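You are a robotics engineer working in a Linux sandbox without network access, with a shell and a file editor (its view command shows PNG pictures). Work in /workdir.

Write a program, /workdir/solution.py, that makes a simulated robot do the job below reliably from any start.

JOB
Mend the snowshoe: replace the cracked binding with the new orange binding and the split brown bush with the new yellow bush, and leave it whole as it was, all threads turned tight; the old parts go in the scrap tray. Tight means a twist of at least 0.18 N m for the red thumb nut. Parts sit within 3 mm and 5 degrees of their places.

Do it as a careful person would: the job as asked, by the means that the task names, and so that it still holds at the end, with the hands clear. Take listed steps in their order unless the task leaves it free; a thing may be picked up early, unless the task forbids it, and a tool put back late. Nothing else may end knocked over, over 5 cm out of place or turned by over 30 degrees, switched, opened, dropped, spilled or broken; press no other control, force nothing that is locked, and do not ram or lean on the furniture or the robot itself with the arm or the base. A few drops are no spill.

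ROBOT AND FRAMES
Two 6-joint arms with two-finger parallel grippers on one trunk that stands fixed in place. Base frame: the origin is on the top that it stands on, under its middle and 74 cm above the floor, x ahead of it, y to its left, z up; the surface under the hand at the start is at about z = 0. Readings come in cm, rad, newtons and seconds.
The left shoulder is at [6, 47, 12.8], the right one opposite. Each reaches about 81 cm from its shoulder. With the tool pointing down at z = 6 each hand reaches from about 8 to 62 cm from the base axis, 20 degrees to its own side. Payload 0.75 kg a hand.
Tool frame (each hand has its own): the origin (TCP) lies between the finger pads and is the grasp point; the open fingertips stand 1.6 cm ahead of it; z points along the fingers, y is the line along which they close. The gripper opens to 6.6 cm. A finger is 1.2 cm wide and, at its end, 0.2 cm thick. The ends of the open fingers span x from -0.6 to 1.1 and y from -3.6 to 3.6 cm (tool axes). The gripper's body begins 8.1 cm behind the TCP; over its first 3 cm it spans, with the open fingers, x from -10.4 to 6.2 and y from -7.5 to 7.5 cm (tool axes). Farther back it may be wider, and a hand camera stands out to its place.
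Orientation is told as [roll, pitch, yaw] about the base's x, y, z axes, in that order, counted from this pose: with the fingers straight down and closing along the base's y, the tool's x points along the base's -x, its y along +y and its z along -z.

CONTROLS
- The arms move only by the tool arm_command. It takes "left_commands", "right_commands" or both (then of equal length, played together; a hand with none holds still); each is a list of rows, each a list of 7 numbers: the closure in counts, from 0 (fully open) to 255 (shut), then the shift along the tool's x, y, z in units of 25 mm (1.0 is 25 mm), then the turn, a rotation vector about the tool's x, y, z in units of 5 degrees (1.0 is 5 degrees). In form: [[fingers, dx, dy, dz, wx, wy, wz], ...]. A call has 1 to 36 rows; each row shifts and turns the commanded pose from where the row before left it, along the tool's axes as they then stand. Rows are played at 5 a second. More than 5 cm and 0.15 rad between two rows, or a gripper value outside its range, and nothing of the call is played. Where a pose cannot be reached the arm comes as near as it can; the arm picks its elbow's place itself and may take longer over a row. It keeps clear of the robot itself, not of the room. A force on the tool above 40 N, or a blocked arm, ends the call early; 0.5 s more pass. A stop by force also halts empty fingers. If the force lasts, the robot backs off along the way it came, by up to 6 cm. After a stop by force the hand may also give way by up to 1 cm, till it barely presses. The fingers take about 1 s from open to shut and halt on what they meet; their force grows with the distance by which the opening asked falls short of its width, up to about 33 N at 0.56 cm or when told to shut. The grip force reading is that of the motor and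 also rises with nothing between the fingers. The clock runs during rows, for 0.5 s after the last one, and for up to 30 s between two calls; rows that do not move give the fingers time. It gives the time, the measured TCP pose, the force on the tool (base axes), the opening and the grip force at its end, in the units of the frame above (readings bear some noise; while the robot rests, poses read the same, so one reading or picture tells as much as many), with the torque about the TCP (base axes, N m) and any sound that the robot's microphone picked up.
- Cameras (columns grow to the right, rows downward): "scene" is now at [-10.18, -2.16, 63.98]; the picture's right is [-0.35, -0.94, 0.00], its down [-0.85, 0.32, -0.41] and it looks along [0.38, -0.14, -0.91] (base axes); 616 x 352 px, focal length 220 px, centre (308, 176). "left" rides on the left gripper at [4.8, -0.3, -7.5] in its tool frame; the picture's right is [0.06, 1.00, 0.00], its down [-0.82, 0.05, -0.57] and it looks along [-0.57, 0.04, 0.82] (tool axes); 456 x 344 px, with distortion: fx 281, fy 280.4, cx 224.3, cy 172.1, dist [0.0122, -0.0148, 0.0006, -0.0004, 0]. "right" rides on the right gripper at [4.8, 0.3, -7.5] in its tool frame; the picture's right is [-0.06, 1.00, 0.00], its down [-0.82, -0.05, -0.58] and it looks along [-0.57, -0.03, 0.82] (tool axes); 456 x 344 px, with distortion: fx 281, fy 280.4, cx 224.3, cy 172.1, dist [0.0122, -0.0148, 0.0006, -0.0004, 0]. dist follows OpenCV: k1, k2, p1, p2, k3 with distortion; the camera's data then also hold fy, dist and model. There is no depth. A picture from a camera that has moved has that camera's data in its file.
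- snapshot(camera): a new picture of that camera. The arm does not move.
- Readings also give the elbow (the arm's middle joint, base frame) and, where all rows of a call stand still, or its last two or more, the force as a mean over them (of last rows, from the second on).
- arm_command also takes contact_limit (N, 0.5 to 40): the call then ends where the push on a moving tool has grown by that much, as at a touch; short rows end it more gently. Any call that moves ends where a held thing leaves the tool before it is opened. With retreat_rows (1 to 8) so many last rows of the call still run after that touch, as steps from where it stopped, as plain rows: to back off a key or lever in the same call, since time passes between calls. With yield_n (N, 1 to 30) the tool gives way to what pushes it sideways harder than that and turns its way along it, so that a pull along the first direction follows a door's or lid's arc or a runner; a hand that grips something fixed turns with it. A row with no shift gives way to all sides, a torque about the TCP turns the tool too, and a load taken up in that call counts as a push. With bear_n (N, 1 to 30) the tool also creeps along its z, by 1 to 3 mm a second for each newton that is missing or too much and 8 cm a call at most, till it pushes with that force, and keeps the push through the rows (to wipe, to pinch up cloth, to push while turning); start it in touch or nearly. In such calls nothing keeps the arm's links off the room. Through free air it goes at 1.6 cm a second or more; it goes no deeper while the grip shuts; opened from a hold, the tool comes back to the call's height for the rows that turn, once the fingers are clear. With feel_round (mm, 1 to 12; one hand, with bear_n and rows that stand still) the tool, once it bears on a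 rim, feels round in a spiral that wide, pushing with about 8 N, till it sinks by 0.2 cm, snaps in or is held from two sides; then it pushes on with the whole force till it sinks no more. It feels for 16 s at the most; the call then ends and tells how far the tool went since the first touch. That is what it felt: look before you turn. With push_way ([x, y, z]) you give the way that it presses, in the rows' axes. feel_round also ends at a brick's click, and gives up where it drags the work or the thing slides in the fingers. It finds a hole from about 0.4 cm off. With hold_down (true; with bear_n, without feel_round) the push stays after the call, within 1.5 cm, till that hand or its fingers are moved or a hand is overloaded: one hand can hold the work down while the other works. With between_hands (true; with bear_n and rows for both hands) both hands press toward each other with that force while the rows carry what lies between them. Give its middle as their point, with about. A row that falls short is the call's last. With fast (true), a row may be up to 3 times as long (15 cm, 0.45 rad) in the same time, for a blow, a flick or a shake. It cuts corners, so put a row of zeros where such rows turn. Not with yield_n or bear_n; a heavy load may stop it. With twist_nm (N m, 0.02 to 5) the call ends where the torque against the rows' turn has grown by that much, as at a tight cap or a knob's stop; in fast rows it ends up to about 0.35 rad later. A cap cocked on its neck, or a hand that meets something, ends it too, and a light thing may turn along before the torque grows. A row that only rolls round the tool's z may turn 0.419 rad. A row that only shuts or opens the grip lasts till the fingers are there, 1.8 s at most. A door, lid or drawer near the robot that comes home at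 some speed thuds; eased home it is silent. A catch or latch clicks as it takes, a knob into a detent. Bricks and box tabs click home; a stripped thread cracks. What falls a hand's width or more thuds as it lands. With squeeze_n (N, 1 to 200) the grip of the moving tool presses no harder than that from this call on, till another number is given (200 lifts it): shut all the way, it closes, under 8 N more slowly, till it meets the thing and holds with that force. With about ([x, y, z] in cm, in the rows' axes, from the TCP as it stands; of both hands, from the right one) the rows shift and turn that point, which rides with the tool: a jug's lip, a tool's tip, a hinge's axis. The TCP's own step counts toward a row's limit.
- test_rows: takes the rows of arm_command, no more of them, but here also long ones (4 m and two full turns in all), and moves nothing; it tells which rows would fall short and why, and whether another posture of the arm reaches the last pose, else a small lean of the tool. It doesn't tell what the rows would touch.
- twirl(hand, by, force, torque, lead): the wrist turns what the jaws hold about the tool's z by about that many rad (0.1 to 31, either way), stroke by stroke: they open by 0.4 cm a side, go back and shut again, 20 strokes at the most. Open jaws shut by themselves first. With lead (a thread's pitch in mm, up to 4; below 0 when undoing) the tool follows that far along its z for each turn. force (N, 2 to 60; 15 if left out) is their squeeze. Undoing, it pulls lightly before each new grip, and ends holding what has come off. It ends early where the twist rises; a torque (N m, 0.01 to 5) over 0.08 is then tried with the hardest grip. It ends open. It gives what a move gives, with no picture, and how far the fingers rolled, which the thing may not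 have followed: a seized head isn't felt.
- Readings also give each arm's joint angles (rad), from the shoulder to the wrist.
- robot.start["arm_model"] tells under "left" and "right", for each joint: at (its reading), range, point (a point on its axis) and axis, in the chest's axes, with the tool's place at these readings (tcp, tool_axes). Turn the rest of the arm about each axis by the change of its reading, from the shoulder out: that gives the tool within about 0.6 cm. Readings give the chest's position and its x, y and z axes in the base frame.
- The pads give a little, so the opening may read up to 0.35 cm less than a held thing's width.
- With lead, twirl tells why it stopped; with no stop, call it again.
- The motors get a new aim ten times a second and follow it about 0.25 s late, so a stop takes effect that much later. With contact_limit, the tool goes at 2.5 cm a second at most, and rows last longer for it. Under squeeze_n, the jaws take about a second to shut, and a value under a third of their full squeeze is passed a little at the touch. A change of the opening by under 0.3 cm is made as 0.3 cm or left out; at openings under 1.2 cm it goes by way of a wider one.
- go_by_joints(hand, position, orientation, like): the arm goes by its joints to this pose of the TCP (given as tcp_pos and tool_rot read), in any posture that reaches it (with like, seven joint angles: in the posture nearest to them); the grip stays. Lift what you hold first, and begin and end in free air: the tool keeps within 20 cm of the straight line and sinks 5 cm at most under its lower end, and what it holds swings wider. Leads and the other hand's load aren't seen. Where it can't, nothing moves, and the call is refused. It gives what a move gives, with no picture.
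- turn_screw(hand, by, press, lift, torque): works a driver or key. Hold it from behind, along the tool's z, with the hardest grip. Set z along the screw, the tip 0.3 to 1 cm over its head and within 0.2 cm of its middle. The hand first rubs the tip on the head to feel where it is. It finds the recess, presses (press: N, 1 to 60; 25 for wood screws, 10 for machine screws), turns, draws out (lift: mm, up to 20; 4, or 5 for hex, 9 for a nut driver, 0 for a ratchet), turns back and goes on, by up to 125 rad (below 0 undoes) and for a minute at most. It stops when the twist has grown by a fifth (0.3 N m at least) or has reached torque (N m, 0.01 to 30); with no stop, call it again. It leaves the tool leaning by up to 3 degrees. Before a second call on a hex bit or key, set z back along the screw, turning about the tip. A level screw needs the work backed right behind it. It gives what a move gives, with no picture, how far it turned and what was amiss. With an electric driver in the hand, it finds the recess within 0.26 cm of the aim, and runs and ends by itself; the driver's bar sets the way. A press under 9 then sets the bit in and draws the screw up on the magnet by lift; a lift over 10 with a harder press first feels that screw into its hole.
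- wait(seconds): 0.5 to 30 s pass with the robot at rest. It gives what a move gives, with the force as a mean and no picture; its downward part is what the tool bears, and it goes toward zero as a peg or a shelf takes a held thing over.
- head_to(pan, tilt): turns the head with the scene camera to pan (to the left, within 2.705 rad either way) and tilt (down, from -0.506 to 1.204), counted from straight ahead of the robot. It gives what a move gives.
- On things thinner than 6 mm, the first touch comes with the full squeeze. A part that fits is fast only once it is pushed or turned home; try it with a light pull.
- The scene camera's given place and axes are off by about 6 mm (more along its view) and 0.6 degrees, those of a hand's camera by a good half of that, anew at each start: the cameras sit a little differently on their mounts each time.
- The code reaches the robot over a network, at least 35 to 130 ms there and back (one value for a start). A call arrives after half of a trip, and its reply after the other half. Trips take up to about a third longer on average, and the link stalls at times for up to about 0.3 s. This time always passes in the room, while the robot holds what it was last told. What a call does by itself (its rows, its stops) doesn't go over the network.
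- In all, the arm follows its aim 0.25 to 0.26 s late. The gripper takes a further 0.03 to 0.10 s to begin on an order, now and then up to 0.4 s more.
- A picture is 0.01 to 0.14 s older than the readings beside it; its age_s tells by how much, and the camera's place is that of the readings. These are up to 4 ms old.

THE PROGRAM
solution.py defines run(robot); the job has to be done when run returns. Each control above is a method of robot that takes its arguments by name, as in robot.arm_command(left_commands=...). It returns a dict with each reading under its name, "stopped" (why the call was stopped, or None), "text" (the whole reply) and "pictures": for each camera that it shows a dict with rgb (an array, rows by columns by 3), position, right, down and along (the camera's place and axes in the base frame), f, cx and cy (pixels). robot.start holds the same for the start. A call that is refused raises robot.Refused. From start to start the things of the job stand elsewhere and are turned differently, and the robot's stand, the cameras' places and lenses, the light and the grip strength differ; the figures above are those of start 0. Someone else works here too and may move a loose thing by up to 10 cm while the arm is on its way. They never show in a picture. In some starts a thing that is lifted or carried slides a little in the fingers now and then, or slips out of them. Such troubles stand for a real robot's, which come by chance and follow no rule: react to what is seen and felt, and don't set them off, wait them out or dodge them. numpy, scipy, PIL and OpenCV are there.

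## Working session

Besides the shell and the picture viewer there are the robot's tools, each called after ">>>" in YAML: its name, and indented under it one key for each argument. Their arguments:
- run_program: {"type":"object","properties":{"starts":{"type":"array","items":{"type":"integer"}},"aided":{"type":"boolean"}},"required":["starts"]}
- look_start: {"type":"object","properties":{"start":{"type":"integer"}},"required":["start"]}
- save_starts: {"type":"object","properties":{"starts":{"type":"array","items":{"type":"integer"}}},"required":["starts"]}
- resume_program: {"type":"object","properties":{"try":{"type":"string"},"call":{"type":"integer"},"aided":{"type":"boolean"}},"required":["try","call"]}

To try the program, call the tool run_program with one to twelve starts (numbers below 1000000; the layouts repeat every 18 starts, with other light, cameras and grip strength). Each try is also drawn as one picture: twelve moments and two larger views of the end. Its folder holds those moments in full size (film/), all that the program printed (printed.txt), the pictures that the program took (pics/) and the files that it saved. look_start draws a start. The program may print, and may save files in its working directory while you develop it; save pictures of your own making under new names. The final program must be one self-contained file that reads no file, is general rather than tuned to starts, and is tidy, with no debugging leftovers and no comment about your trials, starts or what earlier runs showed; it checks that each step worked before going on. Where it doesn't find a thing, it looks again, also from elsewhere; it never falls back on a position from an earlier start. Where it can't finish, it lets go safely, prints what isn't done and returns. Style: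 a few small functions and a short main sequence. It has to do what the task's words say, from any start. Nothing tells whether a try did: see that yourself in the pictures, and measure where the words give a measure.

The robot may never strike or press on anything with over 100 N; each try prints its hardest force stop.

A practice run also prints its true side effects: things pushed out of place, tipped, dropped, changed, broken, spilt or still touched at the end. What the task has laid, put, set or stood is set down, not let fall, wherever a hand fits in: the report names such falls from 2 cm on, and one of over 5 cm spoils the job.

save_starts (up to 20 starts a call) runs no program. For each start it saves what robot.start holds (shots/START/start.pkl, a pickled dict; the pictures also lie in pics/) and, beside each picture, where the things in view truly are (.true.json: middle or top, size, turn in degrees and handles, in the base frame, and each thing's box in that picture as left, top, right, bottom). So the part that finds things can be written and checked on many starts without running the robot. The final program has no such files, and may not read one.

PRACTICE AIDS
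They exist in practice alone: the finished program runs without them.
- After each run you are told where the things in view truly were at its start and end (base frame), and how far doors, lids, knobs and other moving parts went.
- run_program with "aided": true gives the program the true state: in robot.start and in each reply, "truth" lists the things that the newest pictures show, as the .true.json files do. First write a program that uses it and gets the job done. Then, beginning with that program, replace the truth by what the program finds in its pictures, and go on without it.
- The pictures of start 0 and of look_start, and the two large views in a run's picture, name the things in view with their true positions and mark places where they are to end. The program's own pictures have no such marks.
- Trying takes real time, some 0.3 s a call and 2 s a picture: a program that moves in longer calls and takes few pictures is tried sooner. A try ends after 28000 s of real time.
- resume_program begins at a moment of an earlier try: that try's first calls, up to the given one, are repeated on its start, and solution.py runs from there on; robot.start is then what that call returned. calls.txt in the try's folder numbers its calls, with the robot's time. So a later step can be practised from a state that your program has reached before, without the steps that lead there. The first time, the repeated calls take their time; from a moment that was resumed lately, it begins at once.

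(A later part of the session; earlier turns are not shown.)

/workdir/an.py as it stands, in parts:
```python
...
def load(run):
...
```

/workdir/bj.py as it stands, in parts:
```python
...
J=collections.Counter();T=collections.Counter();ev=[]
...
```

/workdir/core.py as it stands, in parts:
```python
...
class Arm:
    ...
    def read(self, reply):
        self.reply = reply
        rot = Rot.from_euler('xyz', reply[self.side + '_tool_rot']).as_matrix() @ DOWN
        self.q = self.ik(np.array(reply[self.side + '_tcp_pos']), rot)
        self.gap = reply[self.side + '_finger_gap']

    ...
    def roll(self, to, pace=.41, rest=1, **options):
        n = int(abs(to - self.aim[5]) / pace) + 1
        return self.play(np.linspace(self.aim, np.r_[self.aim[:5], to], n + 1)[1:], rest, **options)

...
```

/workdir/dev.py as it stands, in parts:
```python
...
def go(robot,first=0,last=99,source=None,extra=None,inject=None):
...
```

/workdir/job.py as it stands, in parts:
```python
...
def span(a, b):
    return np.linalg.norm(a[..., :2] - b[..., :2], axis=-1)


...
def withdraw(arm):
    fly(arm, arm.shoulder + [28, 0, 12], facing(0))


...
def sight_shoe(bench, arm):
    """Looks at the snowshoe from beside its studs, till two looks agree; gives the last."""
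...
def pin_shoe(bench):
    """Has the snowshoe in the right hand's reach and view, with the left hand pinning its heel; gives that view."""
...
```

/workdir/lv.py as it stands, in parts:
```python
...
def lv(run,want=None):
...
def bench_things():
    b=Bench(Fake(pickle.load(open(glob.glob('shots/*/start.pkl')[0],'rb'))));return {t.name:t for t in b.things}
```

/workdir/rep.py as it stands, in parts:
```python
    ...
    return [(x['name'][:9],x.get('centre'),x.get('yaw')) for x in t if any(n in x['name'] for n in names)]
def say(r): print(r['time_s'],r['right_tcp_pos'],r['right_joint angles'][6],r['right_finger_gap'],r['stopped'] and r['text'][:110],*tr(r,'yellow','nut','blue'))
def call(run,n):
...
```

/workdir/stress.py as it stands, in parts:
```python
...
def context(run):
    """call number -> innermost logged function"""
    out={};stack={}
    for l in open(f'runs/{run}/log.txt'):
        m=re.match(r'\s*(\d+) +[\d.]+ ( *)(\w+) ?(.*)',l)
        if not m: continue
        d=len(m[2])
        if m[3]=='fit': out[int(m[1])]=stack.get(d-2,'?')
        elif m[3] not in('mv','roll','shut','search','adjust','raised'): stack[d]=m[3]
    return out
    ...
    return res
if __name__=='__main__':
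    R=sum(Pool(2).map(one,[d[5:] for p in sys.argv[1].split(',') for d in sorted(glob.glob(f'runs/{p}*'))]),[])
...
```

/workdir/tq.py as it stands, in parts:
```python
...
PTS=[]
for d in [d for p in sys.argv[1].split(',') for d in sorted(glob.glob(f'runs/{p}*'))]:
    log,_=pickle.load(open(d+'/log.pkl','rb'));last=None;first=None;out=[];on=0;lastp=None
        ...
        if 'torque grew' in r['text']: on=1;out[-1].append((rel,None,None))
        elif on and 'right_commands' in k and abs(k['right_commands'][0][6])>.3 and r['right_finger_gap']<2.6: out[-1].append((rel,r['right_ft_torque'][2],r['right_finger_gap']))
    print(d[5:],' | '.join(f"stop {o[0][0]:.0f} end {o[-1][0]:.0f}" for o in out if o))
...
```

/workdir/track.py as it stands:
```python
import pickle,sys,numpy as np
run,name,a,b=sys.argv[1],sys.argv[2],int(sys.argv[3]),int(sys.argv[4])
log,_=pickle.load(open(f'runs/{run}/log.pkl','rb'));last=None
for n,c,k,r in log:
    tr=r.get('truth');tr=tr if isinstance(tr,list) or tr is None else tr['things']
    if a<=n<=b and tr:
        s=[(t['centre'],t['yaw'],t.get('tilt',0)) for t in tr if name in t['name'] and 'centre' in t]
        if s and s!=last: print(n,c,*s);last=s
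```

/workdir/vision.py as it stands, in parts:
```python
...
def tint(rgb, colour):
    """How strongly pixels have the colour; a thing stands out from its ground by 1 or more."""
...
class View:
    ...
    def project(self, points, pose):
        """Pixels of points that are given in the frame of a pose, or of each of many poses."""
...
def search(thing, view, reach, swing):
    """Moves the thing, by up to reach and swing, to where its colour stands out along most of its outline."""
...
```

```bash
cd /workdir && cat > bj2.py <<'E'
import pickle,subprocess,numpy as np
np.set_printoptions(precision=1,suppress=True)
ev=subprocess.run('python3 bj.py 02 03',shell=True,capture_output=True,text=True).stdout.split('\n')[-2].split('; ')
for e in ev:
    run,rest=e.split('@');n=int(rest.split()[0]);log=pickle.load(open(f"runs/{run.replace(':','_start')}/log.pkl",'rb'))[0]
    L=[x for x in log if x[0]<=n and 'time_s' in x[3]][-2:];a,b=L[0][3],L[1][3];k=L[1][2]
    tr=lambda r:r['truth'] if isinstance(r['truth'],list) else r['truth']['things']
    s=[t for t in tr(b) if 'blue' in t['name']][0];o=np.array(s['centre'])*[1,1,0]-[0,4.6,0]
    d=[(np.round(np.array(t['centre'])-o,0)[0],np.subtract(t['centre'],u['centre'])) for t in tr(b) for u in tr(a) if t['name']==u['name'] and 'yellow' in t['name'] and abs(t['yaw']-u['yaw'])>3 and abs(u['centre'][2]-3.1)<.1]
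    side=[x for x in k if 'commands' in x][0][:-9]
    print(e,side[0],f"{b['time_s']-a['time_s']:.1f}s",np.array(a['right_tcp_pos'])-o,np.array(b['right_tcp_pos'])-o,'q5',round(a['right_joint angles'][6],1),round(b['right_joint angles'][6],1),'gap',b['right_finger_gap'],*[f'{x}{y}' for x,y in d])
E
python3 bj2.py | tr -s ' '
```

```text
021:3@376 2>95 r 2.0s [-5.1 -0.4 6.8] [-5.1 -0.5 6.2] q5 1.1 1.1 gap 2.38 6.0[0.1 0.1 0. ] -6.0[ 0. -0.1 0. ]
022:0@368 2>36 r 2.3s [ 6.1 -1. 11.2] [-7.8 -1.2 13.1] q5 0.8 1.0 gap 4.47 6.0[ 0. -0.1 0. ]
022:10@400 2>-26 r 2.3s [ 5.9 -0.1 11. ] [-7.9 -0. 13.1] q5 0.8 1.1 gap 4.49 -6.0[ 0.1 -0.1 0. ]
022:2@401 0>-15 r 1.1s [-8.4 0.6 12.9] [-8.4 0.5 12.9] q5 0.9 0.9 gap 6.55 6.0[ 0.1 -0.1 0. ]
022:5@369 -79>-105 r 2.1s [ 5.9 -0.1 4.6] [ 5.8 -0.1 11.6] q5 0.8 0.8 gap 4.47 6.0[ 0.1 -0.1 0. ] -6.0[0. 0. 0.]
022:6@453 0>6 r 1.6s [-5.4 -0.4 7.4] [-5.2 -0.3 6.7] q5 0.8 0.8 gap 2.33 6.0[0.1 0.1 0. ]
022:7@379 -19>-30 r 2.0s [ 6.4 0.3 10.8] [6.4 0.2 7.2] q5 0.8 0.8 gap 1.78 -6.0[-0.1 -0.7 0.1]
022:7@381 -30>-95 r 1.5s [6.4 0.2 7.2] [6.3 0.3 6.6] q5 0.8 0.8 gap 1.78
023:12@407 143>163 r 2.9s [-8.3 -0.6 13.3] [-20.2 -15.6 15.1] q5 0.8 -0.1 gap 6.59 -6.0[0.1 0.1 0. ]
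023:14@465 0>15 r 1.5s [-5.5 0.7 6.2] [-5.5 0.6 6.2] q5 1.0 1.0 gap 2.39 6.0[0.1 0. 0. ]
023:28@419 1>-51 r 2.1s [-15.5 -9.7 3.8] [-15.4 -9.9 2.2] q5 1.1 1.1 gap 4.51 -6.0[0.1 0.1 0. ]
023:7@410 0>13 r 1.3s [ 6.2 -0.5 10.3] [ 6.3 -0.4 11.2] q5 0.8 0.8 gap 4.52 6.0[0.1 0. 0. ]
023:8@385 0>-11 r 3.1s [-16.1 -16.7 14.6] [-12.6 -10.2 10.9] q5 -0.0 1.1 gap 6.6 6.0[0.1 0. 0. ]
028:136@520 4>11 r 1.0s [-8. -0.1 13.1] [-8. -0. 13.1] q5 1.1 1.1 gap 6.59 -6.0[0. 0. 0.]
028:136@546 11>-8 r 1.5s [-15.4 -9.9 1.9] [-15.3 -9.9 2. ] q5 1.1 1.1 gap 4.5 -6.0[-0.1 0. 0. ]
028:137@574 -180>148 r 1.3s [-5.5 -0. 10.9] [-5.5 0. 10.8] q5 1.0 1.0 gap 4.51 6.0[0.1 0. 0. ]
031:112@349 -1>13 r 3.7s [-8.3 -0.3 12.9] [-17.6 -16.7 14.8] q5 1.2 0.1 gap 6.6 6.0[0.1 0. 0. ]
031:113@383 2>14 r 1.4s [ 6. -0. 11.5] [ 5.9 0. 11.3] q5 0.8 0.8 gap 4.53 6.0[0.1 0. 0. ]
031:113@399 -79>-83 r 3.8s [-15.5 -9.8 2.3] [-15.8 -9.8 11. ] q5 1.1 1.1 gap 2.44 -6.0[0. 0. 0.]
031:121@422 2>-20 r 1.4s [ 6. 0.1 11.2] [ 6. 0. 11.2] q5 0.7 0.7 gap 4.53 6.0[ 0. -0.1 0. ]
031:124@410 -179>170 r 3.7s [-15. -9.2 2.2] [-15.2 -9.2 10.9] q5 1.0 1.0 gap 2.42 -6.0[-0.1 -0.1 0. ]
032:121@388 -180>168 r 3.8s [-13.3 -15.5 2.1] [-13.4 -15.4 10.7] q5 0.7 0.7 gap 2.05 -6.0[ 0.1 -0.1 0. ]
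032:140@388 160>-177 r 2.0s [-14.6 -15.1 3.6] [-14.8 -15.2 2.1] q5 1.0 1.0 gap 4.5 -6.0[0. 0. 0.]
032:140@390 -177>91 r 2.6s [-14.8 -15.2 2.1] [-14.8 -15.2 2.1] q5 1.0 1.0 gap 1.91 -6.0[0. 0. 0.]
032:156@423 -1>-20 r 7.5s [-8.3 -0.5 13.2] [-5.8 -0.4 11.3] q5 0.8 -3.0 gap 6.6 6.0[0.1 0.1 0. ] -6.0[0. 0.1 0. ]
032:156@423 142>127 r 7.5s [-8.3 -0.5 13.2] [-5.8 -0.4 11.3] q5 0.8 -3.0 gap 6.6 6.0[0.1 0.1 0. ] -6.0[0. 0.1 0. ]
034:213@408 1>-8 r 1.2s [-5.3 -0.1 11.2] [-5.2 -0.1 11.2] q5 -2.9 -2.9 gap 4.48 6.0[0. 0.2 0. ]
034:216@412 1>-20 r 2.2s [-5.7 -0.9 11.4] [-5.8 -1.2 6.4] q5 -2.9 -2.9 gap 4.49 6.0[-0.1 0. 0. ] -6.0[ 0. -0.1 0. ]
037:225@382 0>4 r 1.3s [-5.3 -0.1 7.2] [-5.3 -0.3 7.1] q5 1.0 1.0 gap 2.42 6.0[0.1 0. 0. ]
037:228@376 2>13 r 2.5s [ 5.9 -0.3 11.1] [-8.5 -0.5 13.1] q5 0.6 0.8 gap 4.52 6.0[0. 0. 0.]
037:229@334 -178>174 r 1.3s [-5.8 -0.1 10.9] [-5.7 -0.1 11.1] q5 0.9 0.9 gap 4.55 -6.0[ 0. -0.2 0. ]
037:229@388 3>8 r 1.5s [-5.7 -0.1 6.4] [-5.7 -0.1 6.4] q5 0.9 0.9 gap 2.47 6.0[0. 0. 0.]
037:230@425 1>-11 r 8.0s [-8.3 1. 12.8] [-6.1 0.9 10.8] q5 1.1 -2.9 gap 6.59 6.0[-0.1 -0.4 0. ]
037:231@425 1>-26 r 7.9s [-7.8 -0.1 13. ] [-5.4 0.1 11.4] q5 1.0 -2.9 gap 6.6 6.0[0.1 0. 0. ]
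```

```bash
cd /workdir
cat > jolt.py <<'E'
from dev import *
def extra(b,R):
    l,r=b.left,b.right;J=collections.defaultdict(list)
    def now(): return {t['name']:np.r_[t['centre'],t['yaw']] for t in R.truth if 'yellow' in t['name'] or 'orange' in t['name']}
    def watch(name,moving,secs):
        t0=R.t;last=now();i=0;J[name]
        while R.t<t0+secs:
            i+=1
            r.roll(2.5*(-1)**i) if moving else R.wait(seconds=4)
            n=now();d={k[:3]:n[k]-last[k] for k in n if k in last}
            d={k:(round(float(np.linalg.norm(v[:3])),1),int((v[3]+180)%360-180)) for k,v in d.items()}
            d={k:v for k,v in d.items() if v[0]>.2 or abs(v[1])>2}
            if d: J[name].append(f'{R.t:.0f}'+''.join(f'{k}{v[0]}/{v[1]}' for k,v in d.items()))
            last=n
    for rep in range(3):
        job.pin_shoe(b);watch('pin+move',True,250);watch('pin+still',False,200)
        job.withdraw(l);job.sight_shoe(b,r);watch('free+move',True,250)
    for k,v in J.items(): print(k,len(v),*v[:8])
E
cat > solution.py <<'E'
import sys; sys.path.insert(0,'/workdir')
import dev,jolt
def run(robot): dev.go(robot,last=6,extra=jolt.extra)
E
```

```text
(no output)
```

>>> run_program:
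  starts: [232,234,235,236,238,239,240,242]
  aided: true

```text
start 232: the program ran to its end; ended at 2871 s after 987 calls; force stops 0; side effects: none; picture: runs/041_start232/film.png
truly, at the start (base frame, cm): orange binding middle [34.2, -46.2, 2.7], turned 66.0 degrees; yellow bush middle [42.8, -14.5, 3.1], turned -90.0 degrees; new yellow bush middle [19.2, -35.4, 0.6], turned 154.0 degrees; red thumb nut middle [42.8, -14.5, 4.4], turned -90.0 degrees; red thumb nut middle [31.2, -14.5, 4.4], turned -90.0 degrees; cracked binding middle [37.0, -11.0, 4.7], turned -90.0 degrees; split brown bush middle [31.2, -14.5, 3.1], turned -90.0 degrees; scrap tray top [24.5, 26.0, 0.4], turned -89.0 degrees; scrap tray middle [24.5, 26.0, 1.8], turned -89.0 degrees; blue snowshoe middle [37.0, -9.9, 2.5], turned -90.0 degrees
truly, at the end (base frame, cm): orange binding middle [37.3, -11.2, 4.7], turned -90.0 degrees; new yellow bush middle [31.5, -14.8, 3.1], turned 123.0 degrees; red thumb nut middle [16.0, -24.6, 0.8], turned 179.0 degrees; red thumb nut middle [22.0, -24.5, 0.8], turned 177.0 degrees; cracked binding middle [24.7, 26.0, 3.1], turned -179.0 degrees; split brown bush middle [30.1, 20.0, 1.0], turned -179.0 degrees; scrap tray top [24.5, 26.0, 0.4], turned -89.0 degrees; blue snowshoe middle [37.2, -10.2, 2.5], turned -90.0 degrees; scrap tray middle [24.5, 26.0, 1.8], turned -89.0 degrees; snowshoe leaflet middle [65.9, -7.6, 13.3], turned -87.0 degrees
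pin+move 0
pin+still 0
free+move 0
done 987 2870.6 0@0 1@43 2@177 3@243 4@286 5@319

start 234: the program ran to its end; ended at 2921 s after 964 calls; force stops 0; side effects: none; picture: runs/041_start234/film.png
truly, at the start (base frame, cm): orange binding middle [28.1, -45.4, 2.7], turned -144.0 degrees; yellow bush middle [42.8, -9.5, 3.1], turned -90.0 degrees; new yellow bush middle [20.3, -21.4, 0.6], turned -33.0 degrees; red thumb nut middle [42.8, -9.5, 4.4], turned -90.0 degrees; red thumb nut middle [31.2, -9.5, 4.4], turned -90.0 degrees; cracked binding middle [37.0, -6.0, 4.7], turned -90.0 degrees; scrap tray top [46.1, 32.9, 0.4], turned -98.0 degrees; blue snowshoe middle [37.0, -4.9, 2.5], turned -90.0 degrees; snowshoe leaflet middle [63.0, -14.6, 13.3], turned -76.0 degrees; scrap tray middle [46.1, 32.9, 1.8], turned -98.0 degrees
truly, at the end (base frame, cm): orange binding middle [37.6, -6.7, 4.7], turned -91.0 degrees; new yellow bush middle [31.7, -10.1, 3.1], turned -33.0 degrees; red thumb nut middle [25.9, -25.9, 0.8], turned -178.0 degrees; red thumb nut middle [22.3, -15.5, 0.8], turned 179.0 degrees; cracked binding middle [47.5, 32.7, 3.1], turned 173.0 degrees; split brown bush middle [51.9, 25.9, 1.0], turned 173.0 degrees; scrap tray top [47.1, 32.6, 0.4], turned -98.0 degrees; blue snowshoe middle [37.5, -5.6, 2.5], turned -91.0 degrees; scrap tray middle [47.1, 32.6, 1.8], turned -98.0 degrees; snowshoe leaflet middle [63.0, -14.6, 13.3], turned -76.0 degrees
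pin+move 0
pin+still 1 1147yel0.1/-3
free+move 0
done 964 2920.7 0@0 1@39 2@170 3@234 4@277 5@310

start 235: the program ran to its end; ended at 2903 s after 983 calls; force stops 0; side effects: none; picture: runs/041_start235/film.png
truly, at the start (base frame, cm): orange binding middle [35.9, -58.0, 2.7], turned 6.0 degrees; yellow bush middle [37.8, -19.5, 3.1], turned -90.0 degrees; new yellow bush middle [46.2, -18.1, 0.6], turned -11.0 degrees; red thumb nut middle [37.8, -19.5, 4.4], turned -90.0 degrees; red thumb nut middle [26.2, -19.5, 4.4], turned -90.0 degrees; cracked binding middle [32.0, -16.0, 4.7], turned -90.0 degrees; scrap tray top [33.6, 22.8, 0.4], turned -100.0 degrees; blue snowshoe middle [32.0, -14.9, 2.5], turned -90.0 degrees; scrap tray middle [33.6, 22.8, 1.8], turned -100.0 degrees; snowshoe leaflet middle [61.0, -19.0, 13.3], turned -94.0 degrees
truly, at the end (base frame, cm): orange binding middle [32.5, -16.9, 4.7], turned -90.0 degrees; new yellow bush middle [26.6, -20.3, 3.1], turned 174.0 degrees; red thumb nut middle [11.3, -24.6, 0.8], turned 177.0 degrees; red thumb nut middle [17.5, -27.8, 0.8], turned 161.0 degrees; cracked binding middle [34.0, 23.0, 3.1], turned 170.0 degrees; split brown bush middle [38.1, 15.9, 1.0], turned 170.0 degrees; scrap tray top [33.7, 22.8, 0.4], turned -100.0 degrees; blue snowshoe middle [32.4, -15.7, 2.5], turned -90.0 degrees; scrap tray middle [33.7, 22.8, 1.8], turned -100.0 degrees; snowshoe leaflet middle [61.0, -19.0, 13.3], turned -94.0 degrees
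pin+move 1 769yel0.1/12new0.1/6
pin+still 0
free+move 0
done 983 2902.9 0@0 1@39 2@173 3@237 4@278 5@311

start 236: the program ran to its end; ended at 2906 s after 963 calls; force stops 0; side effects: none; picture: runs/041_start236/film.png
truly, at the start (base frame, cm): orange binding middle [26.5, -58.2, 2.7], turned -52.0 degrees; new yellow bush middle [22.4, -24.6, 0.6], turned -171.0 degrees; red thumb nut middle [42.8, -19.5, 4.4], turned -90.0 degrees; red thumb nut middle [31.2, -19.5, 4.4], turned -90.0 degrees; cracked binding middle [37.0, -16.0, 4.7], turned -90.0 degrees; split brown bush middle [31.2, -19.5, 3.1], turned -90.0 degrees; scrap tray top [31.0, 22.2, 0.4], turned -83.0 degrees; blue snowshoe middle [37.0, -14.9, 2.5], turned -90.0 degrees; scrap tray middle [31.0, 22.2, 1.8], turned -83.0 degrees; snowshoe leaflet middle [63.5, -15.1, 13.3], turned -95.0 degrees
truly, at the end (base frame, cm): orange binding middle [37.4, -16.3, 4.7], turned -89.0 degrees; new yellow bush middle [31.7, -19.7, 3.1], turned 158.0 degrees; red thumb nut middle [16.0, -26.6, 0.8], turned -161.0 degrees; red thumb nut middle [22.6, -30.9, 0.8], turned -178.0 degrees; cracked binding middle [31.1, 22.4, 3.1], turned -173.0 degrees; split brown bush middle [37.5, 16.8, 1.0], turned -175.0 degrees; scrap tray top [31.0, 22.2, 0.4], turned -83.0 degrees; blue snowshoe middle [37.4, -15.0, 2.5], turned -89.0 degrees; snowshoe leaflet middle [63.5, -15.1, 13.3], turned -95.0 degrees; scrap tray middle [31.0, 22.2, 1.8], turned -83.0 degrees
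pin+move 0
pin+still 1 1005yel0.1/-3
free+move 0
done 963 2905.6 0@0 1@39 2@170 3@233 4@276 5@309

start 238: the program ran to its end; ended at 2845 s after 968 calls; force stops 0; side effects: none; picture: runs/041_start238/film.png
truly, at the start (base frame, cm): orange binding middle [37.4, -38.3, 2.7], turned -79.0 degrees; yellow bush middle [37.8, -4.5, 3.1], turned -90.0 degrees; new yellow bush middle [15.1, -24.5, 0.6], turned 57.0 degrees; red thumb nut middle [37.8, -4.5, 4.4], turned -90.0 degrees; red thumb nut middle [26.2, -4.5, 4.4], turned -90.0 degrees; cracked binding middle [32.0, -1.0, 4.7], turned -90.0 degrees; scrap tray top [32.6, 40.2, 0.4], turned -104.0 degrees; blue snowshoe middle [32.0, 0.1, 2.5], turned -90.0 degrees; snowshoe leaflet middle [57.6, 4.2, 13.3], turned -90.0 degrees; scrap tray middle [32.6, 40.2, 1.8], turned -104.0 degrees
truly, at the end (base frame, cm): orange binding middle [32.0, -1.1, 4.7], turned -90.0 degrees; new yellow bush middle [26.2, -4.6, 3.1], turned 58.0 degrees; red thumb nut middle [11.9, -18.3, 0.8], turned -156.0 degrees; red thumb nut middle [17.1, -14.2, 0.8], turned 161.0 degrees; cracked binding middle [32.9, 40.3, 3.1], turned 166.0 degrees; split brown bush middle [36.7, 33.1, 1.0], turned -172.0 degrees; scrap tray top [32.6, 40.2, 0.4], turned -104.0 degrees; blue snowshoe middle [32.0, -0.1, 2.5], turned -90.0 degrees; scrap tray middle [32.6, 40.2, 1.8], turned -104.0 degrees; snowshoe leaflet middle [57.6, 4.2, 13.3], turned -90.0 degrees
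Trying again: the new bush is not under the hand.
pin+move 0
pin+still 0
free+move 0
done 968 2845.0 0@0 1@39 2@173 3@223 4@246 5@282

start 239: the program ran to its end; ended at 2907 s after 998 calls; force stops 0; side effects: none; picture: runs/041_start239/film.png
truly, at the start (base frame, cm): orange binding middle [30.1, -40.8, 2.7], turned 22.0 degrees; yellow bush middle [42.8, -9.5, 3.1], turned -90.0 degrees; new yellow bush middle [20.1, -9.9, 0.6], turned -170.0 degrees; red thumb nut middle [42.8, -9.5, 4.4], turned -90.0 degrees; red thumb nut middle [31.2, -9.5, 4.4], turned -90.0 degrees; cracked binding middle [37.0, -6.0, 4.7], turned -90.0 degrees; split brown bush middle [31.2, -9.5, 3.1], turned -90.0 degrees; scrap tray top [36.1, 32.3, 0.4], turned -82.0 degrees; blue snowshoe middle [37.0, -4.9, 2.5], turned -90.0 degrees; scrap tray middle [36.1, 32.3, 1.8], turned -82.0 degrees; snowshoe leaflet middle [65.7, 5.8, 13.3], turned -93.0 degrees
truly, at the end (base frame, cm): orange binding middle [37.4, -6.3, 4.7], turned -91.0 degrees; yellow bush middle [43.0, -9.9, 3.1], turned -74.0 degrees; new yellow bush middle [31.5, -9.8, 3.1], turned -167.0 degrees; red thumb nut middle [22.5, -25.6, 0.8], turned -158.0 degrees; red thumb nut middle [22.0, -19.4, 0.8], turned 175.0 degrees; cracked binding middle [36.4, 32.5, 3.1], turned -173.0 degrees; split brown bush middle [42.3, 27.2, 1.0], turned 169.0 degrees; scrap tray top [36.1, 32.3, 0.4], turned -82.0 degrees; blue snowshoe middle [37.3, -5.2, 2.5], turned -91.0 degrees; scrap tray middle [36.1, 32.3, 1.8], turned -82.0 degrees; snowshoe leaflet middle [65.7, 5.8, 13.3], turned -93.0 degrees
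Trying again: the sound bush sits askew in the fingers.
pin+move 0
pin+still 0
free+move 0
done 998 2906.7 0@0 1@41 2@173 3@236 4@276 5@309

start 240: the program ran to its end; ended at 2874 s after 977 calls; force stops 0; side effects: none; picture: runs/041_start240/film.png
truly, at the start (base frame, cm): orange binding middle [40.2, -52.9, 2.7], turned 40.0 degrees; yellow bush middle [42.8, -19.5, 3.1], turned -90.0 degrees; new yellow bush middle [11.0, -30.5, 0.6], turned -154.0 degrees; red thumb nut middle [42.8, -19.5, 4.4], turned -90.0 degrees; red thumb nut middle [31.2, -19.5, 4.4], turned -90.0 degrees; cracked binding middle [37.0, -16.0, 4.7], turned -90.0 degrees; split brown bush middle [31.2, -19.5, 3.1], turned -90.0 degrees; scrap tray top [33.6, 22.6, 0.4], turned -94.0 degrees; scrap tray middle [33.6, 22.6, 1.8], turned -94.0 degrees; blue snowshoe middle [37.0, -14.9, 2.5], turned -90.0 degrees
truly, at the end (base frame, cm): orange binding middle [37.0, -16.7, 4.7], turned -91.0 degrees; yellow bush middle [42.7, -20.3, 3.1], turned -123.0 degrees; new yellow bush middle [31.1, -20.0, 3.1], turned 146.0 degrees; red thumb nut middle [25.2, -35.1, 0.8], turned -165.0 degrees; red thumb nut middle [22.2, -29.5, 0.8], turned 177.0 degrees; cracked binding middle [33.5, 22.8, 3.1], turned 176.0 degrees; split brown bush middle [38.6, 16.3, 1.0], turned 176.0 degrees; scrap tray top [33.6, 22.6, 0.4], turned -94.0 degrees; blue snowshoe middle [37.0, -15.6, 2.5], turned -91.0 degrees; scrap tray middle [33.6, 22.6, 1.8], turned -94.0 degrees; snowshoe leaflet middle [68.6, -14.8, 13.3], turned -92.0 degrees
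pin+move 1 725yel0.0/-31
pin+still 0
free+move 0
done 977 2874.2 0@0 1@43 2@175 3@241 4@283 5@316

start 242: the program ran to its end; ended at 2940 s after 1011 calls; force stops 0; side effects: none; picture: runs/041_start242/film.png
truly, at the start (base frame, cm): orange binding middle [28.2, -47.7, 2.7], turned -71.0 degrees; yellow bush middle [37.8, -14.5, 3.1], turned -90.0 degrees; new yellow bush middle [13.8, -14.8, 0.6], turned 54.0 degrees; red thumb nut middle [37.8, -14.5, 4.4], turned -90.0 degrees; red thumb nut middle [26.2, -14.5, 4.4], turned -90.0 degrees; cracked binding middle [32.0, -11.0, 4.7], turned -90.0 degrees; split brown bush middle [26.2, -14.5, 3.1], turned -90.0 degrees; scrap tray top [31.8, 30.1, 0.4], turned -97.0 degrees; blue snowshoe middle [32.0, -9.9, 2.5], turned -90.0 degrees; scrap tray middle [31.8, 30.1, 1.8], turned -97.0 degrees; snowshoe leaflet middle [62.0, -6.9, 13.3], turned -86.0 degrees
truly, at the end (base frame, cm): orange binding middle [31.6, -11.8, 4.7], turned -92.0 degrees; yellow bush middle [37.3, -15.5, 3.1], turned -93.0 degrees; new yellow bush middle [25.7, -15.2, 3.1], turned 64.0 degrees; red thumb nut middle [11.1, -24.5, 0.8], turned 178.0 degrees; red thumb nut middle [17.3, -24.6, 0.8], turned -169.0 degrees; cracked binding middle [32.1, 30.2, 3.1], turned 173.0 degrees; split brown bush middle [36.6, 23.4, 1.0], turned -171.0 degrees; scrap tray top [31.8, 30.1, 0.4], turned -97.0 degrees; blue snowshoe middle [31.6, -10.7, 2.5], turned -92.0 degrees; scrap tray middle [31.8, 30.1, 1.8], turned -97.0 degrees; snowshoe leaflet middle [62.0, -6.9, 13.3], turned -86.0 degrees
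Trying again: the cracked binding slipped out.
Trying again: the cracked binding is not under the hand.
pin+move 1 772yel0.1/5
pin+still 1 2631yel0.1/-8
free+move 0
done 1011 2940.0 0@0 1@39 2@178 3@244 4@308 5@344
```

```bash
cd /workdir; for f in core vision job; do cp $f.py ${f}_v5.py; done; cat lv.py; cat > bu.py <<'E'
from lv import *
import sys,glob,re
from multiprocessing import Pool
def one(run):
    T=bench_things();b=T['new bush'];out=[]
    txt=open(f'runs/{run}/log.txt').read();m=re.search(r'(\d+) +[\d.]+ +===== 6',txt)
    if not m: return run,out
    n6=int(m.group(1))
    for n,v,name,pose,share,shoe,truth in lv(run,lambda n,name:n>n6 and name=='nut'):
        if not 3.2<v.arm.gap<4 or share<.3: continue
        b.pose=np.r_[pose[:2],2.5,0,0,0];s=fit(b,[v],[.2,.2,.1,0,0,0])
        out.append((n,s,span(b.pose,pose),pose[2]))
    return run,out
if __name__=='__main__':
    runs=[d[5:] for p in sys.argv[1:] for d in sorted(glob.glob(f'runs/{p}*')) if glob.glob(d+'/log.pkl')]
    for run,o in Pool(4).map(one,runs):
        if o: o=np.array(o);print(run.replace('_start',':'),f'{o[:,1].min():.2f}@{o[o[:,1].argmin(),0]:.0f}/{np.median(o[:,1]):.2f} off {np.median(o[:,2]):.2f}/{o[:,2].max():.2f}@{o[o[:,2].argmax(),0]:.0f}',end=' | ')
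E
nproc; python3 bu.py 031 032 034 037
```

```text
"""Rebuilds the logged views of a dev run: lv(run) -> list of (n, view, name, pose, share, shoe pose, truth)."""
import pickle,json,glob,os
from vt import *
from job import Bench
def lv(run,want=None):
    log,views=pickle.load(open(f'runs/{run}/log.pkl','rb'))
    model=pickle.load(open(sorted(glob.glob(f'runs/{run}/ck*.pkl'))[0],'rb'))[2]
    st=dict(log[0][3],arm_model=model);out=[]
    st.setdefault('chest position',[0,0,12.8])
    files=sorted((int(os.path.basename(f).split('_')[0]),f[:-4]) for f in glob.glob(f'runs/{run}/pics/*.png'))
    files=dict(zip([n for n,name,k,r in log if name=='snapshot'][::-1],[f for _,f in files][::-1]))
    for n,side,q,gap,offset,mount,name,pose,share,shoe,truth in views:
        if want and not want(n,name): continue
        a=Arm(Fake(st),side);a.q,a.gap,a.offset,a.mount=q,gap,offset,mount
        f=files[n]
        p=json.load(open(f+'.json'));p['rgb']=cv2.imread(f+'.png')[...,::-1].copy()
        out.append((n,View(p,a),name,pose,share,shoe,truth))
    return out
def bench_things():
    b=Bench(Fake(pickle.load(open(glob.glob('shots/*/start.pkl')[0],'rb'))));return {t.name:t for t in b.things}
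2multiprocessing.pool.RemoteTraceback: 
"""
Traceback (most recent call last):
  File "/workdir/bu.py", line 12, in one
    out.append((n,s,span(b.pose,pose),pose[2]))
                    ^^^^
NameError: name 'span' is not defined
"""

The above exception was the direct cause of the following exception:

Traceback (most recent call last):
  File "/workdir/bu.py", line 16, in <module>
    for run,o in Pool(4).map(one,runs):
                 ~~~~~~~~~~~^^^^^^^^^^
NameError: name 'span' is not defined
```

```bash
cd /workdir && sed -i 's/^import sys,glob,re/import sys,glob,re\nfrom job import span/; s/Pool(4)/Pool(2)/' bu.py && python3 bu.py 031 032 034 037
```

```text
031:112 0.00@382/0.18 off 0.02/0.48@389 | 031:113 0.00@430/0.09 off 0.06/0.54@423 | 031:114 0.00@425/0.00 off 0.00/0.12@517 | 031:115 0.00@476/0.04 off 0.03/0.25@522 | 031:121 0.00@463/0.09 off 0.04/0.30@485 | 031:124 0.00@434/0.02 off 0.04/0.22@473 | 031:127 0.00@444/0.20 off 0.06/0.48@450 | 031:132 0.00@433/0.10 off 0.04/0.11@578 | 031:142 0.00@478/0.17 off 0.03/0.37@428 | 031:149 0.00@441/0.07 off 0.04/0.49@434 | 032:111 0.00@421/0.10 off 0.07/0.58@413 | 032:121 0.00@442/0.09 off 0.07/0.20@502 | 032:140 0.00@443/0.10 off 0.03/0.22@507 | 032:156 0.00@436/0.03 off 0.06/0.24@488 | 034:201 0.00@429/0.07 off 0.05/0.50@420 | 034:212 0.00@466/0.03 off 0.08/0.20@502 | 034:213 0.00@412/0.03 off 0.07/0.13@528 | 034:214 0.00@422/0.03 off 0.02/0.19@472 | 034:215 0.00@436/0.07 off 0.10/0.43@428 | 034:216 0.00@423/0.04 off 0.05/0.48@415 | 034:217 0.00@415/0.02 off 0.03/0.40@407 | 034:219 0.00@428/0.11 off 0.07/0.50@420 | 034:220 0.00@411/0.08 off 0.04/0.53@393 | 034:221 0.00@421/0.04 off 0.07/0.28@471 | 037:206 0.00@435/0.07 off 0.08/0.50@445 | 037:218 0.00@420/0.02 off 0.02/0.52@410 | 037:222 0.00@408/0.00 off 0.00/0.13@518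 | 037:223 0.00@457/0.11 off 0.05/0.54@465 | 037:224 0.00@410/0.07 off 0.05/0.37@418 | 037:225 0.00@412/0.08 off 0.02/0.48@404 | 037:226 0.00@673/0.20 off 0.07/0.44@501 | 037:227 0.00@416/0.06 off 0.04/0.35@423 | 037:228 0.00@573/0.18 off 0.08/0.51@414 | 037:229 0.00@413/0.06 off 0.05/0.46@404 | 037:230 0.00@430/0.00 off 0.00/0.20@976 | 037:231 0.00@430/0.02 off 0.02/0.08@564 | 
```

```bash
cd /workdir && cat > bu2.py <<'E'
from lv import *
import sys,re
rows=[]
for run in sys.argv[1:]:
    txt=open(f'runs/{run}/log.txt').read();n7=int(re.search(r'(\d+) +[\d.]+ +===== 7',txt).group(1))
    L=lv(run,lambda n,name:n7-3<n<n7+8)
    v1=[x for x in L if x[2]=='nut'][-1];v2=[x for x in L if x[2]=='snowshoe' and x[0]>n7][0];row=[]
    for x,(n,v,name,pose,share,shoe,truth),r in((5.8,v1,66),(-5.8,v2,33),(5.8,v2,27)):
        p=pose if name=='snowshoe' else shoe
        c=v.project(np.array([[x,0,3.7]]),p)[0]
        im=cv2.getRectSubPix(v.rgb,(2*r,2*r),tuple(map(float,c)))
        row+=[cv2.resize(im[...,::-1],(200,200),interpolation=cv2.INTER_CUBIC),cv2.resize(np.repeat(tint(im,'yellow')[...,None]*100,3,2).astype(np.float32),(200,200),interpolation=cv2.INTER_NEAREST)]
    rows.append(np.hstack(row))
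cv2.imwrite('tmp.png',np.clip(np.vstack(rows),0,255).astype(np.uint8))
E
python3 bu2.py 031_start112 031_start121 031_start114 037_start231 037_start222
```

```text
(no output)
```

View /workdir/tmp.png

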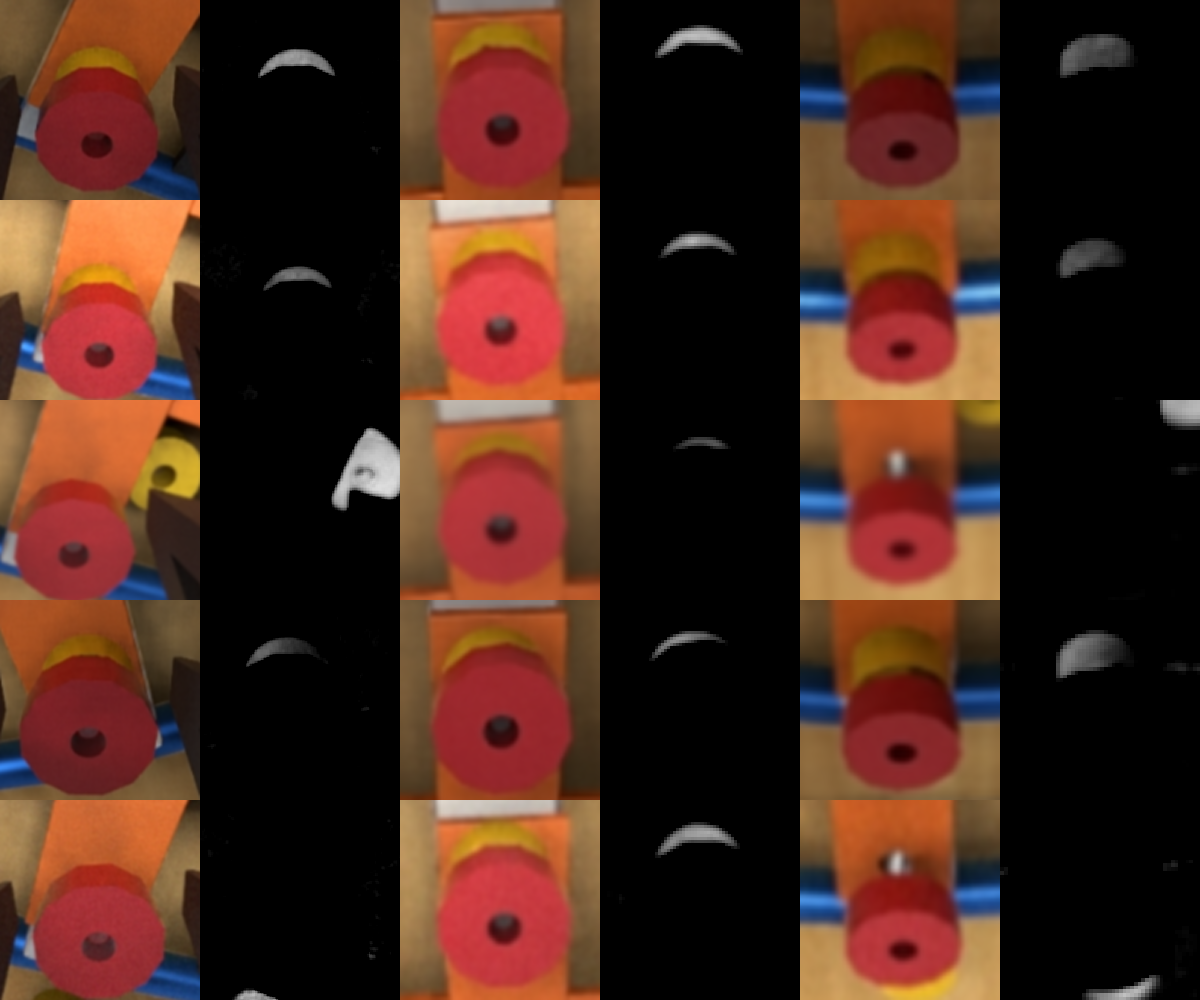

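```bash
cd /workdir && cat > audit.py <<'E'
"""last known truth of every part, against its place on the shoe"""
import glob,pickle,sys,numpy as np
for pre in sys.argv[1:]:
  good=[]
  for f in sorted(glob.glob(f'runs/{pre}*/log.pkl')):
    try: log=pickle.load(open(f,'rb'))[0]
    except Exception: continue
    P={};first=None;hard=0
    for n,c,k,r in log:
        if 'passed its limit at' in r['text'] and c!='snapshot': hard=max(hard,float(r['text'].split('passed its limit at ')[1].split()[0]))
        tr=r.get('truth');tr=tr if isinstance(tr,list) or tr is None else tr['things']
        s=[t for t in tr or [] if 'blue snowshoe' in t['name']]
        if not s: continue
        first=first or s[0];lasts=s[0]
        y=np.radians(s[0]['yaw']+90);A=np.array([[np.cos(y),np.sin(y),0],[-np.sin(y),np.cos(y),0],[0,0,1]])
        for t in tr:
            if 'centre' in t:
                p=A@(np.array(t['centre'])-np.array(s[0]['centre'])*[1,1,0])+[0,4.6,0]
                P[t['name']+('' if 'nut' not in t['name'] else '+-'[int(p[0]<0)])]=(p,n)
    want={'orange binding':(0,3.5,4.7),'yellow bush':(5.8,0,3.1),'new yellow bush':(-5.8,0,3.1),'red thumb nut+':(5.8,0,4.4),'red thumb nut-':(-5.8,0,4.4)}
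    bad=[f"{k}{(P[k][0]-w).round(1)}@{P[k][1]}" if k in P else k+'?' for k,w in want.items() if k not in P or np.linalg.norm((P[k][0]-w)/[.3,.3,.11])>1 or P[k][1]<n-40]
    d=np.linalg.norm(np.subtract(first['centre'],lasts['centre']))
    if d>3 or abs(first['yaw']-lasts['yaw'])>10: bad.append(f"shoe {d:.1f} cm {lasts['yaw']-first['yaw']} deg")
    if hard>60: bad.append(f'{hard} N')
    name=f.split('/')[1]
    print(name,*bad) if bad else good.append(name.replace('_start',':'))
  print(len(good),'good:',*good)
E
python3 audit.py 021 022 023 031 032 034 037 | cut -c1-260; python3 track.py 031_start114 "yellow bush" 380 640 | cut -c1-110 | head -12
python3 - <<'E'
import glob,cv2,numpy as np
ims=[]
for d in sorted(glob.glob('/workdir/runs/033_start*')):
    f=sorted(glob.glob(d+'/pics/*right.png'))[-1];im=cv2.imread(f)[60:344,130:330].copy();cv2.putText(im,d[-3:],(3,18),0,.6,(255,255,255),2);ims.append(im)
cv2.imwrite('/workdir/tmp.png',np.vstack([np.hstack(ims[:6]),np.hstack(ims[6:])]))
E
```

```text
4 good: 021:1 021:17 021:3 021:4
8 good: 022:0 022:10 022:2 022:5 022:6 022:7 022:8 022:9
10 good: 023:11 023:12 023:13 023:14 023:15 023:16 023:19 023:28 023:7 023:8
031_start111 orange binding[-16.  -28.3  -2. ]@235 new yellow bush[18.4 -0.1 -2.5]@235 red thumb nut+[ 8.5 -7.5 -3.6]@235 red thumb nut-[-9.4 -9.8 -3.6]@235 shoe 9.0 cm 0.0 deg
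031_start156 orange binding[ 18.8 -37.2  -2. ]@257 yellow bush[-23.4  -3.4  -2.5]@257 new yellow bush[-8.3  2.2 -2.5]@257 red thumb nut+[0.1 0.1 5.5]@189 red thumb nut-[-9.9 -9.5 -3.6]@257
10 good: 031:112 031:113 031:114 031:115 031:121 031:124 031:127 031:132 031:142 031:149
4 good: 032:111 032:121 032:140 032:156
034_start206 orange binding[ -3.8 -36.7  -2. ]@40 new yellow bush[-12.4  -0.3  -2.5]@40
034_start218 orange binding[-10.8 -42.1  -2. ]@336 yellow bush[-16.5 -16.3  -2.5]@306 new yellow bush[-9.1 -5.  -2.5]@336 red thumb nut+[-0.1 -0.1  5.8]@163 red thumb nut-[ -8.9 -11.3  -3.6]@336
10 good: 034:201 034:212 034:213 034:214 034:215 034:216 034:217 034:219 034:220 034:221
037_start222 yellow bush[ 6.   0.3 -2.5]@703 294.0 N
037_start230 yellow bush[-12.7   2.   -2.1]@1011 shoe 4.9 cm 47.0 deg
10 good: 037:206 037:218 037:223 037:224 037:225 037:226 037:227 037:228 037:229 037:231
380 snapshot ([42.7, -19.8, 4.6], -90.0, 0) ([31.2, -19.8, 3.1], 146.0, 0)
381 arm_command ([42.7, -19.8, 3.1], -90.0, 0) ([31.2, -19.8, 3.1], 146.0, 0)
397 snapshot ([31.2, -19.8, 3.1], 146.0, 0)
404 snapshot ([42.7, -19.8, 3.1], -90.0, 0) ([31.2, -19.8, 3.1], 146.0, 0)
406 arm_command ([42.8, -19.8, 3.1], -90.0, 0) ([31.3, -19.8, 3.1], 146.0, 0)
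425 snapshot ([31.3, -19.8, 3.1], 146.0, 0)
430 arm_command ([31.2, -19.8, 3.1], 146.0, 0)
437 arm_command ([31.3, -19.8, 3.1], 146.0, 0)
455 arm_command ([31.2, -19.8, 3.1], 146.0, 0)
457 arm_command ([31.3, -19.8, 3.1], 146.0, 0)
470 arm_command ([31.4, -19.8, 3.1], 147.0, 0)
479 snapshot ([43.0, -19.9, 3.1], -88.0, 0) ([31.4, -19.8, 3.1], 147.0, 0)
```

View /workdir/tmp.png

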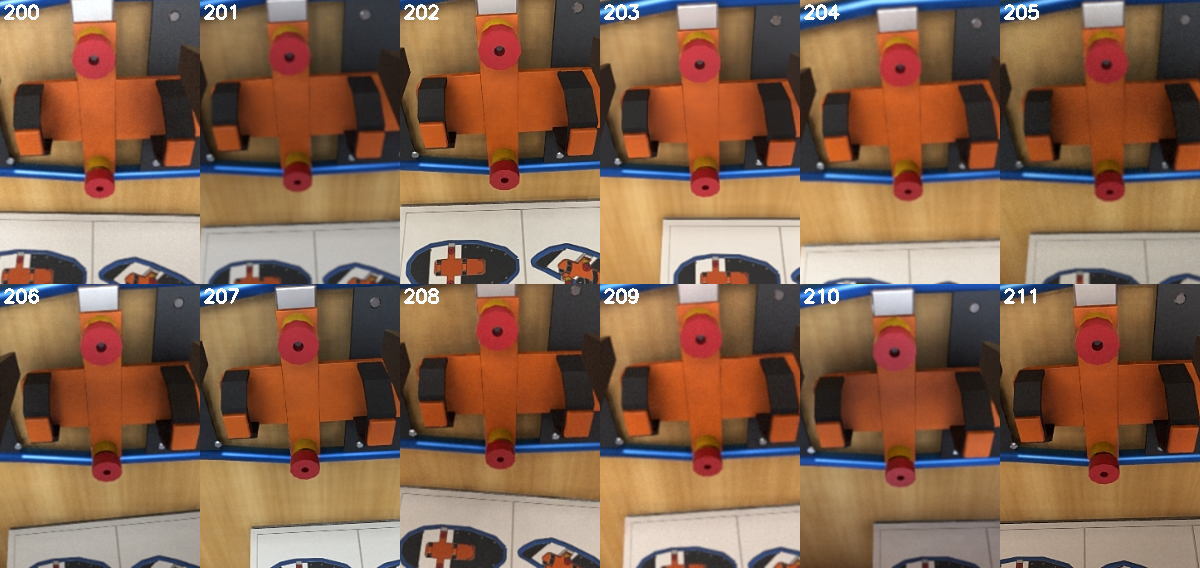

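```bash
cd /workdir && python3 track.py 031_start114 "yellow bush" 479 700 | cut -c1-110 | tail -12; python3 track.py 031_start114 "blue snow" 560 700 | cut -c1-80 | tail -2; tail -3 runs/031_start114/log.txt | cut -c1-100; ls runs/031_start114/pics | tail -5; ls -d runs/031_start114*; python3 - <<'E'
import glob,cv2,numpy as np
fs=sorted(glob.glob('/workdir/runs/031_start114/pics/*right.png'))[-12:];ims=[]
for f in fs:
    im=cv2.resize(cv2.imread(f),None,fx=.62,fy=.62);cv2.putText(im,f.split('/')[-1][:4],(3,18),0,.6,(255,255,255),2);ims.append(im)
cv2.imwrite('/workdir/tmp.png',np.vstack([np.hstack(ims[i:i+4]) for i in(0,4,8)]))
E
```

```text
479 snapshot ([43.0, -19.9, 3.1], -88.0, 0) ([31.4, -19.8, 3.1], 147.0, 0)
489 snapshot ([31.4, -19.8, 3.1], 147.0, 0)
496 snapshot ([43.0, -19.9, 3.1], -88.0, 0) ([31.4, -19.8, 3.1], 147.0, 0)
521 arm_command ([43.1, -19.9, 3.1], -88.0, 0) ([31.6, -19.8, 3.1], 147.0, 0)
522 arm_command ([43.1, -19.9, 3.1], -88.0, 0) ([31.5, -19.8, 3.1], 147.0, 0)
525 arm_command ([43.1, -19.9, 3.1], -88.0, 0) ([31.6, -19.8, 3.1], 147.0, 0)
527 arm_command ([43.2, -19.9, 3.1], -88.0, 0) ([31.6, -19.8, 3.1], 147.0, 0)
540 arm_command ([43.2, -19.9, 3.1], -88.0, 0) ([31.6, -19.9, 3.1], 147.0, 0)
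547 arm_command ([43.3, -19.9, 3.1], -88.0, 0) ([31.7, -19.9, 3.1], 147.0, 0)
553 arm_command ([43.2, -19.9, 3.1], -89.0, 0) ([31.7, -19.9, 3.1], 147.0, 0)
 579 1094.4  mv l [33.95 47.15 24.9 ] tilt[ 0.4 -0.3] q5=0.02 e=[ -6   4 -11   4   5  -7] Fz=-8.6 Tz
 579 1094.4  put_aside right
 581 1099.1  mv r [ 34.04 -46.99  24.78] tilt[-0.1  0.7] q5=-0.02 e=[  1 -23 -10  -2   4   2] Fz=-10
618_right.png
625_right.json
625_right.png
631_right.json
631_right.png
runs/031_start114
```

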